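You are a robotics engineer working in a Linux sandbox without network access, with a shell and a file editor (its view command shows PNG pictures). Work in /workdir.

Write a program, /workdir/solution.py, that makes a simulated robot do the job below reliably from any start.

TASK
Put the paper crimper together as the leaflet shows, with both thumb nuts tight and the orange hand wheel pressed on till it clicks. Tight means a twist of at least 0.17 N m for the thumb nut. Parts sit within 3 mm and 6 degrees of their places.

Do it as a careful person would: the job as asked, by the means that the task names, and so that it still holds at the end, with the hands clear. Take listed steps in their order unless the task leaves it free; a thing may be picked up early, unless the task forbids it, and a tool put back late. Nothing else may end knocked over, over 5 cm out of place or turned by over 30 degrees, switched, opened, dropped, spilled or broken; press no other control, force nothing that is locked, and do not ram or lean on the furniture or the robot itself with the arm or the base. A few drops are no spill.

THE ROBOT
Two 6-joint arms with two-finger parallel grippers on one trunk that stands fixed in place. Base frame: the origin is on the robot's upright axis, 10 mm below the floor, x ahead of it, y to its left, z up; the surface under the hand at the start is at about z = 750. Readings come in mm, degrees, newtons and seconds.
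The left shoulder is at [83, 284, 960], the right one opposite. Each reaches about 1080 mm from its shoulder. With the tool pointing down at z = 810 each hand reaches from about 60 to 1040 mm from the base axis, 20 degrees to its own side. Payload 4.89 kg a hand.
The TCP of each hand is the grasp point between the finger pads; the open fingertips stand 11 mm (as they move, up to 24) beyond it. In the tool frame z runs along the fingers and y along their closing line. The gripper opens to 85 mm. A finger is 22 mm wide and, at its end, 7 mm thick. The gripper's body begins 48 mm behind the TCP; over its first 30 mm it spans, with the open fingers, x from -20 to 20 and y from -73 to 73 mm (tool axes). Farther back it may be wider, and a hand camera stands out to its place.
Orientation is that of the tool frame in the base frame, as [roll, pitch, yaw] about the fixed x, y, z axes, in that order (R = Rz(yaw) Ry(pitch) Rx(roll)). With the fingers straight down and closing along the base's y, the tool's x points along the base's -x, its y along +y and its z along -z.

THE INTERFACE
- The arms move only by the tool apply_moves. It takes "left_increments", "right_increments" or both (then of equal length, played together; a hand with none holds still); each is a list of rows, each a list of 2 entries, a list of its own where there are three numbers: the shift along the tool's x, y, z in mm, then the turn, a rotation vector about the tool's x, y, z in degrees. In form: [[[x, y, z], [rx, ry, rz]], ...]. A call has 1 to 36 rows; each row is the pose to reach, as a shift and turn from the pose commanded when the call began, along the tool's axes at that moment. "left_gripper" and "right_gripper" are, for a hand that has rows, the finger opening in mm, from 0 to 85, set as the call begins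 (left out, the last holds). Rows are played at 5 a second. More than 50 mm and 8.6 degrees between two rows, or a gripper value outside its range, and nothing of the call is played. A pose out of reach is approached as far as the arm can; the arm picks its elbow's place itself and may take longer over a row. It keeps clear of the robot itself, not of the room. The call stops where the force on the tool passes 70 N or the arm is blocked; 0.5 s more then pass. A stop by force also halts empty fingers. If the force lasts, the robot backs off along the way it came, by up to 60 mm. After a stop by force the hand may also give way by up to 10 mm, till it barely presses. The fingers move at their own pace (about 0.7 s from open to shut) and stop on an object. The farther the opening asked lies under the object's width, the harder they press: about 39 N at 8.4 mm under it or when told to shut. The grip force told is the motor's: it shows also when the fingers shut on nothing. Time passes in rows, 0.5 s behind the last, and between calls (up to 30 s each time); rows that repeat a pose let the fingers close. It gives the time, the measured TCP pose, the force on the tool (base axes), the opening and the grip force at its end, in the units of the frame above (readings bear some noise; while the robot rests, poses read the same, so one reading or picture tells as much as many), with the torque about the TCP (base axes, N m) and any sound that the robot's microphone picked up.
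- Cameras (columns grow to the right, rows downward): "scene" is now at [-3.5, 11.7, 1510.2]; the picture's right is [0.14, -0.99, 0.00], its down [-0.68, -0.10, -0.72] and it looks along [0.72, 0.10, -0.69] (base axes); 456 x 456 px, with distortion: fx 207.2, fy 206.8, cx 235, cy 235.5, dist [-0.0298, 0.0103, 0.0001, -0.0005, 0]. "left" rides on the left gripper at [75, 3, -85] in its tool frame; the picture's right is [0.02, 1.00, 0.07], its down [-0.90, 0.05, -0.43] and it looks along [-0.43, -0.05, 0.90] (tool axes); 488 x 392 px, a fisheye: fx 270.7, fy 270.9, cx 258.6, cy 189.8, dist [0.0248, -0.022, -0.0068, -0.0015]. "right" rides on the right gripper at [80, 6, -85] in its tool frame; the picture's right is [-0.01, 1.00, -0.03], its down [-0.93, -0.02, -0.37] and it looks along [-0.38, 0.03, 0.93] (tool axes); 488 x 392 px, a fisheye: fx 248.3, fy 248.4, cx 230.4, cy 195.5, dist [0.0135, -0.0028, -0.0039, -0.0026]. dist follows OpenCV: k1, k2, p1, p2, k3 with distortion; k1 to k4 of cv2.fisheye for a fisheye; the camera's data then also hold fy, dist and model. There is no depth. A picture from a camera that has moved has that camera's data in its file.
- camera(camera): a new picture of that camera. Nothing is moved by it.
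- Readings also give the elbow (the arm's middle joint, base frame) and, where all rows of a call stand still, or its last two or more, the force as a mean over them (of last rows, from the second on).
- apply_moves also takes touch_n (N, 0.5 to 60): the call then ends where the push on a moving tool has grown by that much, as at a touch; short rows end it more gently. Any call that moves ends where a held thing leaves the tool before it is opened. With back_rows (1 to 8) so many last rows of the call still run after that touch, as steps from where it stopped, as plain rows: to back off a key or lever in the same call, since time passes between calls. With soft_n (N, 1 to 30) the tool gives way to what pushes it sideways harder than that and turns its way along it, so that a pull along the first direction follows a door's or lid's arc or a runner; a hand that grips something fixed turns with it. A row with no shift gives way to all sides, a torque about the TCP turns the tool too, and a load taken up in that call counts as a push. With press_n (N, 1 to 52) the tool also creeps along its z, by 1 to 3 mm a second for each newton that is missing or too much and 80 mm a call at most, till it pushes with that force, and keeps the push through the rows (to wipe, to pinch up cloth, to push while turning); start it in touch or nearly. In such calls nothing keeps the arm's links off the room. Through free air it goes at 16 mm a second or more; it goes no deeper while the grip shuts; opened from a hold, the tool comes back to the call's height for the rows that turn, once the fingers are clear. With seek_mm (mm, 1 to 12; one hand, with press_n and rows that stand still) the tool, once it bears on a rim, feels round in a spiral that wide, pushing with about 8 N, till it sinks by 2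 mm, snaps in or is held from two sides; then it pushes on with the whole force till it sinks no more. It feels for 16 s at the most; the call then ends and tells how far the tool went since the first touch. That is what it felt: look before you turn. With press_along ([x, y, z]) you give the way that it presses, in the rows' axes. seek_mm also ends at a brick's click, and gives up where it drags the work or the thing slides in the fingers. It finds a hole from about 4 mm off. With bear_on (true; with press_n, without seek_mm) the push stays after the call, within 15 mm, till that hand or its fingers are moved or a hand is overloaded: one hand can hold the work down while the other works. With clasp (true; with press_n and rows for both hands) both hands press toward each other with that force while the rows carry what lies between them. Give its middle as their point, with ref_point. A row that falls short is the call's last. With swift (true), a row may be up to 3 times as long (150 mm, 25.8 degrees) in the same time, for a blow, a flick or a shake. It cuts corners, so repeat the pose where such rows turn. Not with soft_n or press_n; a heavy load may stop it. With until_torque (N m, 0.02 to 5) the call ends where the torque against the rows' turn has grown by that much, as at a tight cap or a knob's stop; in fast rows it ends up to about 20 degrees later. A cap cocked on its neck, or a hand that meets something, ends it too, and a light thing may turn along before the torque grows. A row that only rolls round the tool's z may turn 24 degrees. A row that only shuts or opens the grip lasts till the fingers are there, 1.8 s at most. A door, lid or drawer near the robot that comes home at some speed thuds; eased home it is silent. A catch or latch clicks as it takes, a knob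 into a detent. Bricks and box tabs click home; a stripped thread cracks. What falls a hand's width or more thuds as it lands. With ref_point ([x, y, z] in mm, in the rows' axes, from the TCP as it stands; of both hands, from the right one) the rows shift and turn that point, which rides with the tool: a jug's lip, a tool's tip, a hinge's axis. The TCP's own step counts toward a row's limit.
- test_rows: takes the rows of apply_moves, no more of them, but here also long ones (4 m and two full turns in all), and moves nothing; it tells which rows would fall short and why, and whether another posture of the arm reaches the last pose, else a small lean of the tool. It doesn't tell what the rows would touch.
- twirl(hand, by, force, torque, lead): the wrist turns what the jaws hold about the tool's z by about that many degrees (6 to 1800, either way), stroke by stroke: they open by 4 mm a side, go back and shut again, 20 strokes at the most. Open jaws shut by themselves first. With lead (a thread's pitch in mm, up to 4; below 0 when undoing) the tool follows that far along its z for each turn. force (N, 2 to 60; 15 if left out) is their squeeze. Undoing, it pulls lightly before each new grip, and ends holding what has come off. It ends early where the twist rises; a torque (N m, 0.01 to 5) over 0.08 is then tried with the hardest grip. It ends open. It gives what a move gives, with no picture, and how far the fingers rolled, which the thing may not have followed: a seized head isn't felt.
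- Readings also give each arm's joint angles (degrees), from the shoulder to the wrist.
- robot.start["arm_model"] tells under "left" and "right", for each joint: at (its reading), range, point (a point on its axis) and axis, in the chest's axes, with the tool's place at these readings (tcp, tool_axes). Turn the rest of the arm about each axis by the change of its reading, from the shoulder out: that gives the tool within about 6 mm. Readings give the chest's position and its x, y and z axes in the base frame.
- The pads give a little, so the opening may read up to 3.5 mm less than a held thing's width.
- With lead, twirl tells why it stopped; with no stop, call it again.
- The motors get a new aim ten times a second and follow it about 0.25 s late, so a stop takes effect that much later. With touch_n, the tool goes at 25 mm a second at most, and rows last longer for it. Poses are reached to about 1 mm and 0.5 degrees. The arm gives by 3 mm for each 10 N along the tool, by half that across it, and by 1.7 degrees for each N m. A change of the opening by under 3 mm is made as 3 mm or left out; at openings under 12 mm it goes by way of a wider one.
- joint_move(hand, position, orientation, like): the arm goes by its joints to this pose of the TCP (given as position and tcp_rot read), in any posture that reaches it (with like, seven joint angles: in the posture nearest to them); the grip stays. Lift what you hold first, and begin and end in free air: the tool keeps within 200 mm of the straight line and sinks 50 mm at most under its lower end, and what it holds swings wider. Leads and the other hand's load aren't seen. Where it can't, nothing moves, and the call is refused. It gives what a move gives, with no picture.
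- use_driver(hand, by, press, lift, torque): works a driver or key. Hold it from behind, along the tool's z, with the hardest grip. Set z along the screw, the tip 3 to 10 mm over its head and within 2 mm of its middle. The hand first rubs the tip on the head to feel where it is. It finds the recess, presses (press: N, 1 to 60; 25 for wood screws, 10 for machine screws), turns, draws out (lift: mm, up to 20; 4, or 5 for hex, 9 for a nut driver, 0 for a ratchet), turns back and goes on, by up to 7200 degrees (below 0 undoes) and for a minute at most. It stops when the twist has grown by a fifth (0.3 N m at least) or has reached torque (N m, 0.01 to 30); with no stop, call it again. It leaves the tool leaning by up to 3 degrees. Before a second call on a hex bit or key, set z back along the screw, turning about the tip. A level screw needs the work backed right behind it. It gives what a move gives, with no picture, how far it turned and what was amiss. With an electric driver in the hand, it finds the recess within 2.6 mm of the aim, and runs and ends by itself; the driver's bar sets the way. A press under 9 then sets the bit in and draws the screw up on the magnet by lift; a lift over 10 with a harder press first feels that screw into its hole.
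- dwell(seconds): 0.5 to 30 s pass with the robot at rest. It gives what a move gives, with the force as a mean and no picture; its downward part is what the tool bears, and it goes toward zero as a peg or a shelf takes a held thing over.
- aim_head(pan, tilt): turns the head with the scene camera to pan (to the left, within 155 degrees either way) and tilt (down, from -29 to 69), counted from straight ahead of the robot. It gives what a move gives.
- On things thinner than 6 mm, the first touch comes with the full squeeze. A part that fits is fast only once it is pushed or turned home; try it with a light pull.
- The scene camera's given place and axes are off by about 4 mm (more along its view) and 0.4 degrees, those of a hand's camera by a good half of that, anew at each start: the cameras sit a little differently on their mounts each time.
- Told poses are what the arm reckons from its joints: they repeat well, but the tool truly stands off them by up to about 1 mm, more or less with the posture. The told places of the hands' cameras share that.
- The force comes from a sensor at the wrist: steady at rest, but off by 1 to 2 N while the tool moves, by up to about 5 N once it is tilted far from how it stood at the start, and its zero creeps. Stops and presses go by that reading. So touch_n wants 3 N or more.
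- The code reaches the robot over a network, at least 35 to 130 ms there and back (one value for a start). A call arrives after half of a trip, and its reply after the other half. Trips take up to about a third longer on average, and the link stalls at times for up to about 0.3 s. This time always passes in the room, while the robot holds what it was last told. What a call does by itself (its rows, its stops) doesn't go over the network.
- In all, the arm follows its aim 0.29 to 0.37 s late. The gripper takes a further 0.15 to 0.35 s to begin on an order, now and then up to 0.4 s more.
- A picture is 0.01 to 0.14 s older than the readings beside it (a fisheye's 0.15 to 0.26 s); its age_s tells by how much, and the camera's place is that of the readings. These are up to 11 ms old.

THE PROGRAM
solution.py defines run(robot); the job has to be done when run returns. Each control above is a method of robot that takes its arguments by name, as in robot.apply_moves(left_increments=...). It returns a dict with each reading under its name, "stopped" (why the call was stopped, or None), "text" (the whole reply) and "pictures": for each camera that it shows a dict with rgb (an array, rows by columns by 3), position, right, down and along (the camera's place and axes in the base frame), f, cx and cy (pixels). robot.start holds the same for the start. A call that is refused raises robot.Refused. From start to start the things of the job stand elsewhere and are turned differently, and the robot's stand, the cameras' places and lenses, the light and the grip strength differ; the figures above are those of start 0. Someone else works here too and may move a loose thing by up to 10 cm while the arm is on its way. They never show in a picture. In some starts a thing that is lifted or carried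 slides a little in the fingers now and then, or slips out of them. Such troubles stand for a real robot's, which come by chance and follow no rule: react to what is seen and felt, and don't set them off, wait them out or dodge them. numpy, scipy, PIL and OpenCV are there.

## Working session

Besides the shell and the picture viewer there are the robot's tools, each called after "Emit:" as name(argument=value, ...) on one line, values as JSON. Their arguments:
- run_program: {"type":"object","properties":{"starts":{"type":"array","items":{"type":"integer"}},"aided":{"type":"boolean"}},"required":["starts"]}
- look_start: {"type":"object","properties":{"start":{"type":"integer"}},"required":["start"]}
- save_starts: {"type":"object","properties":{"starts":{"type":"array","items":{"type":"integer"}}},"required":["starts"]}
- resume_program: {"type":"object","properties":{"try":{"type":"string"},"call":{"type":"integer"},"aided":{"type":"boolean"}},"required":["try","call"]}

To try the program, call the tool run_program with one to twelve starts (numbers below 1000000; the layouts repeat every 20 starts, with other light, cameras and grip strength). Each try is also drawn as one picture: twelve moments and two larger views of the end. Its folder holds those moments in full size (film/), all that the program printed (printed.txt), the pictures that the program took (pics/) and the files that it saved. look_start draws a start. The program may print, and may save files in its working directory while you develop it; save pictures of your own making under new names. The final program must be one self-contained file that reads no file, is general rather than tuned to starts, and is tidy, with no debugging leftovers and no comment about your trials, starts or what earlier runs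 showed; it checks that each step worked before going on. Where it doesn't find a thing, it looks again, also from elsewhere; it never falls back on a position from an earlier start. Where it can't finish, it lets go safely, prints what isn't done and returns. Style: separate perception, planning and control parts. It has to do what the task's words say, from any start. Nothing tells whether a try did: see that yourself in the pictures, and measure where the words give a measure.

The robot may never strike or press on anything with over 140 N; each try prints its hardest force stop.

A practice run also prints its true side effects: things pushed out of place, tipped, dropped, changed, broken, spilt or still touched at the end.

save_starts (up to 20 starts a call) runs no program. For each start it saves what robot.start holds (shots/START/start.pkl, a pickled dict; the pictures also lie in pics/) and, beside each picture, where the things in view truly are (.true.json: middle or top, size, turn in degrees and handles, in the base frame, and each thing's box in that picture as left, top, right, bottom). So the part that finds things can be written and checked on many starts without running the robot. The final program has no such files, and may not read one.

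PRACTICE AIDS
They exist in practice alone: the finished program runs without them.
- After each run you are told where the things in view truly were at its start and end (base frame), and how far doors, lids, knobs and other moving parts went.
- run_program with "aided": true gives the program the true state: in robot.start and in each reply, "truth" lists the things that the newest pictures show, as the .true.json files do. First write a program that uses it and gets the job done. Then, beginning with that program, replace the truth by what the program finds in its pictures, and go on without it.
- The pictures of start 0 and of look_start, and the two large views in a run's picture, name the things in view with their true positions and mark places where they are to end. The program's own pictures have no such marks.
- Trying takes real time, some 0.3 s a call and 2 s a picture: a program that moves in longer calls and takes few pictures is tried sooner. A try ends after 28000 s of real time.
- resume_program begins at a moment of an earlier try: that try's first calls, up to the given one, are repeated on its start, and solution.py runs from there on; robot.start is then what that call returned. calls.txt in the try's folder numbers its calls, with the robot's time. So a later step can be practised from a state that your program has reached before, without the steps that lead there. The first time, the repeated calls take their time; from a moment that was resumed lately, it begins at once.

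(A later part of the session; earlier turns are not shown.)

View /workdir/ends.png

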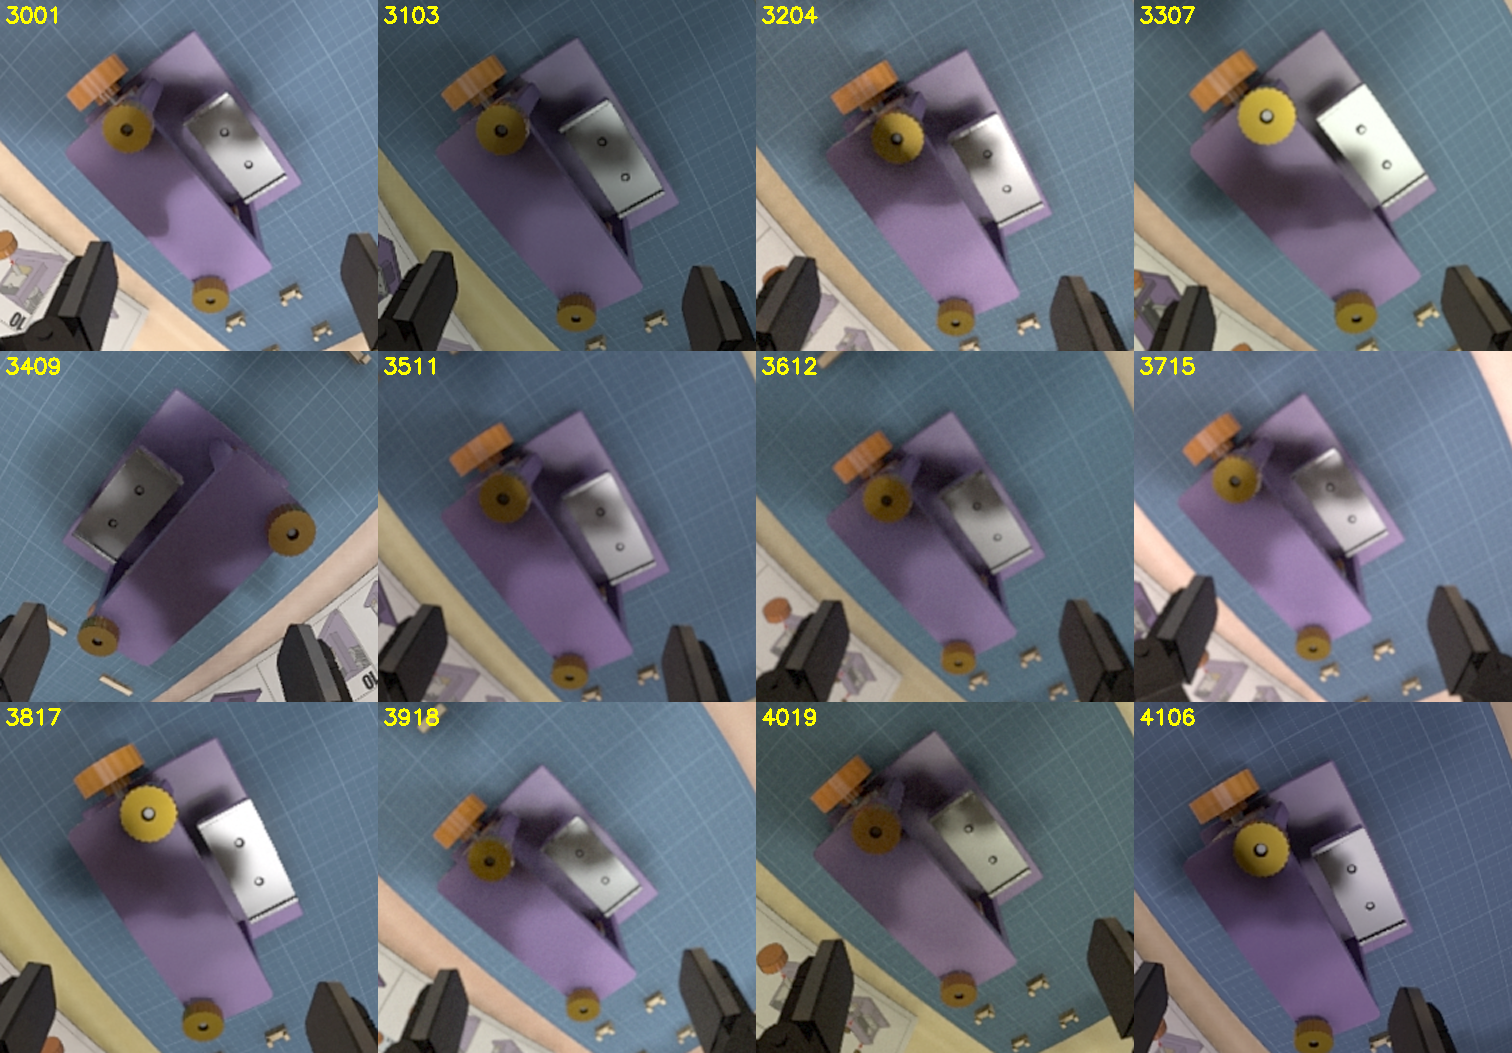

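View /workdir/runs/056_start4106/film.png

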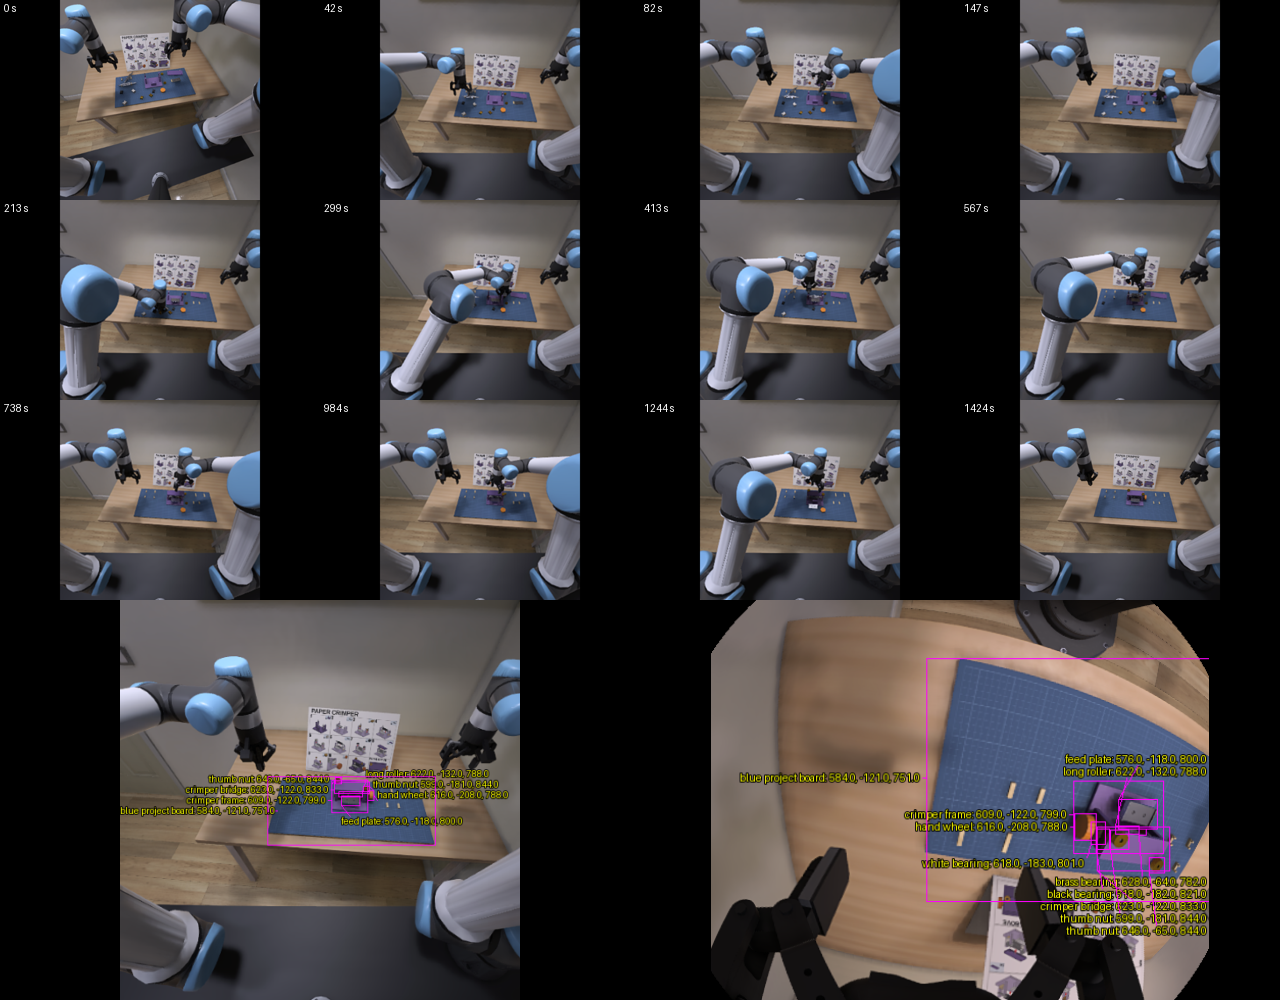

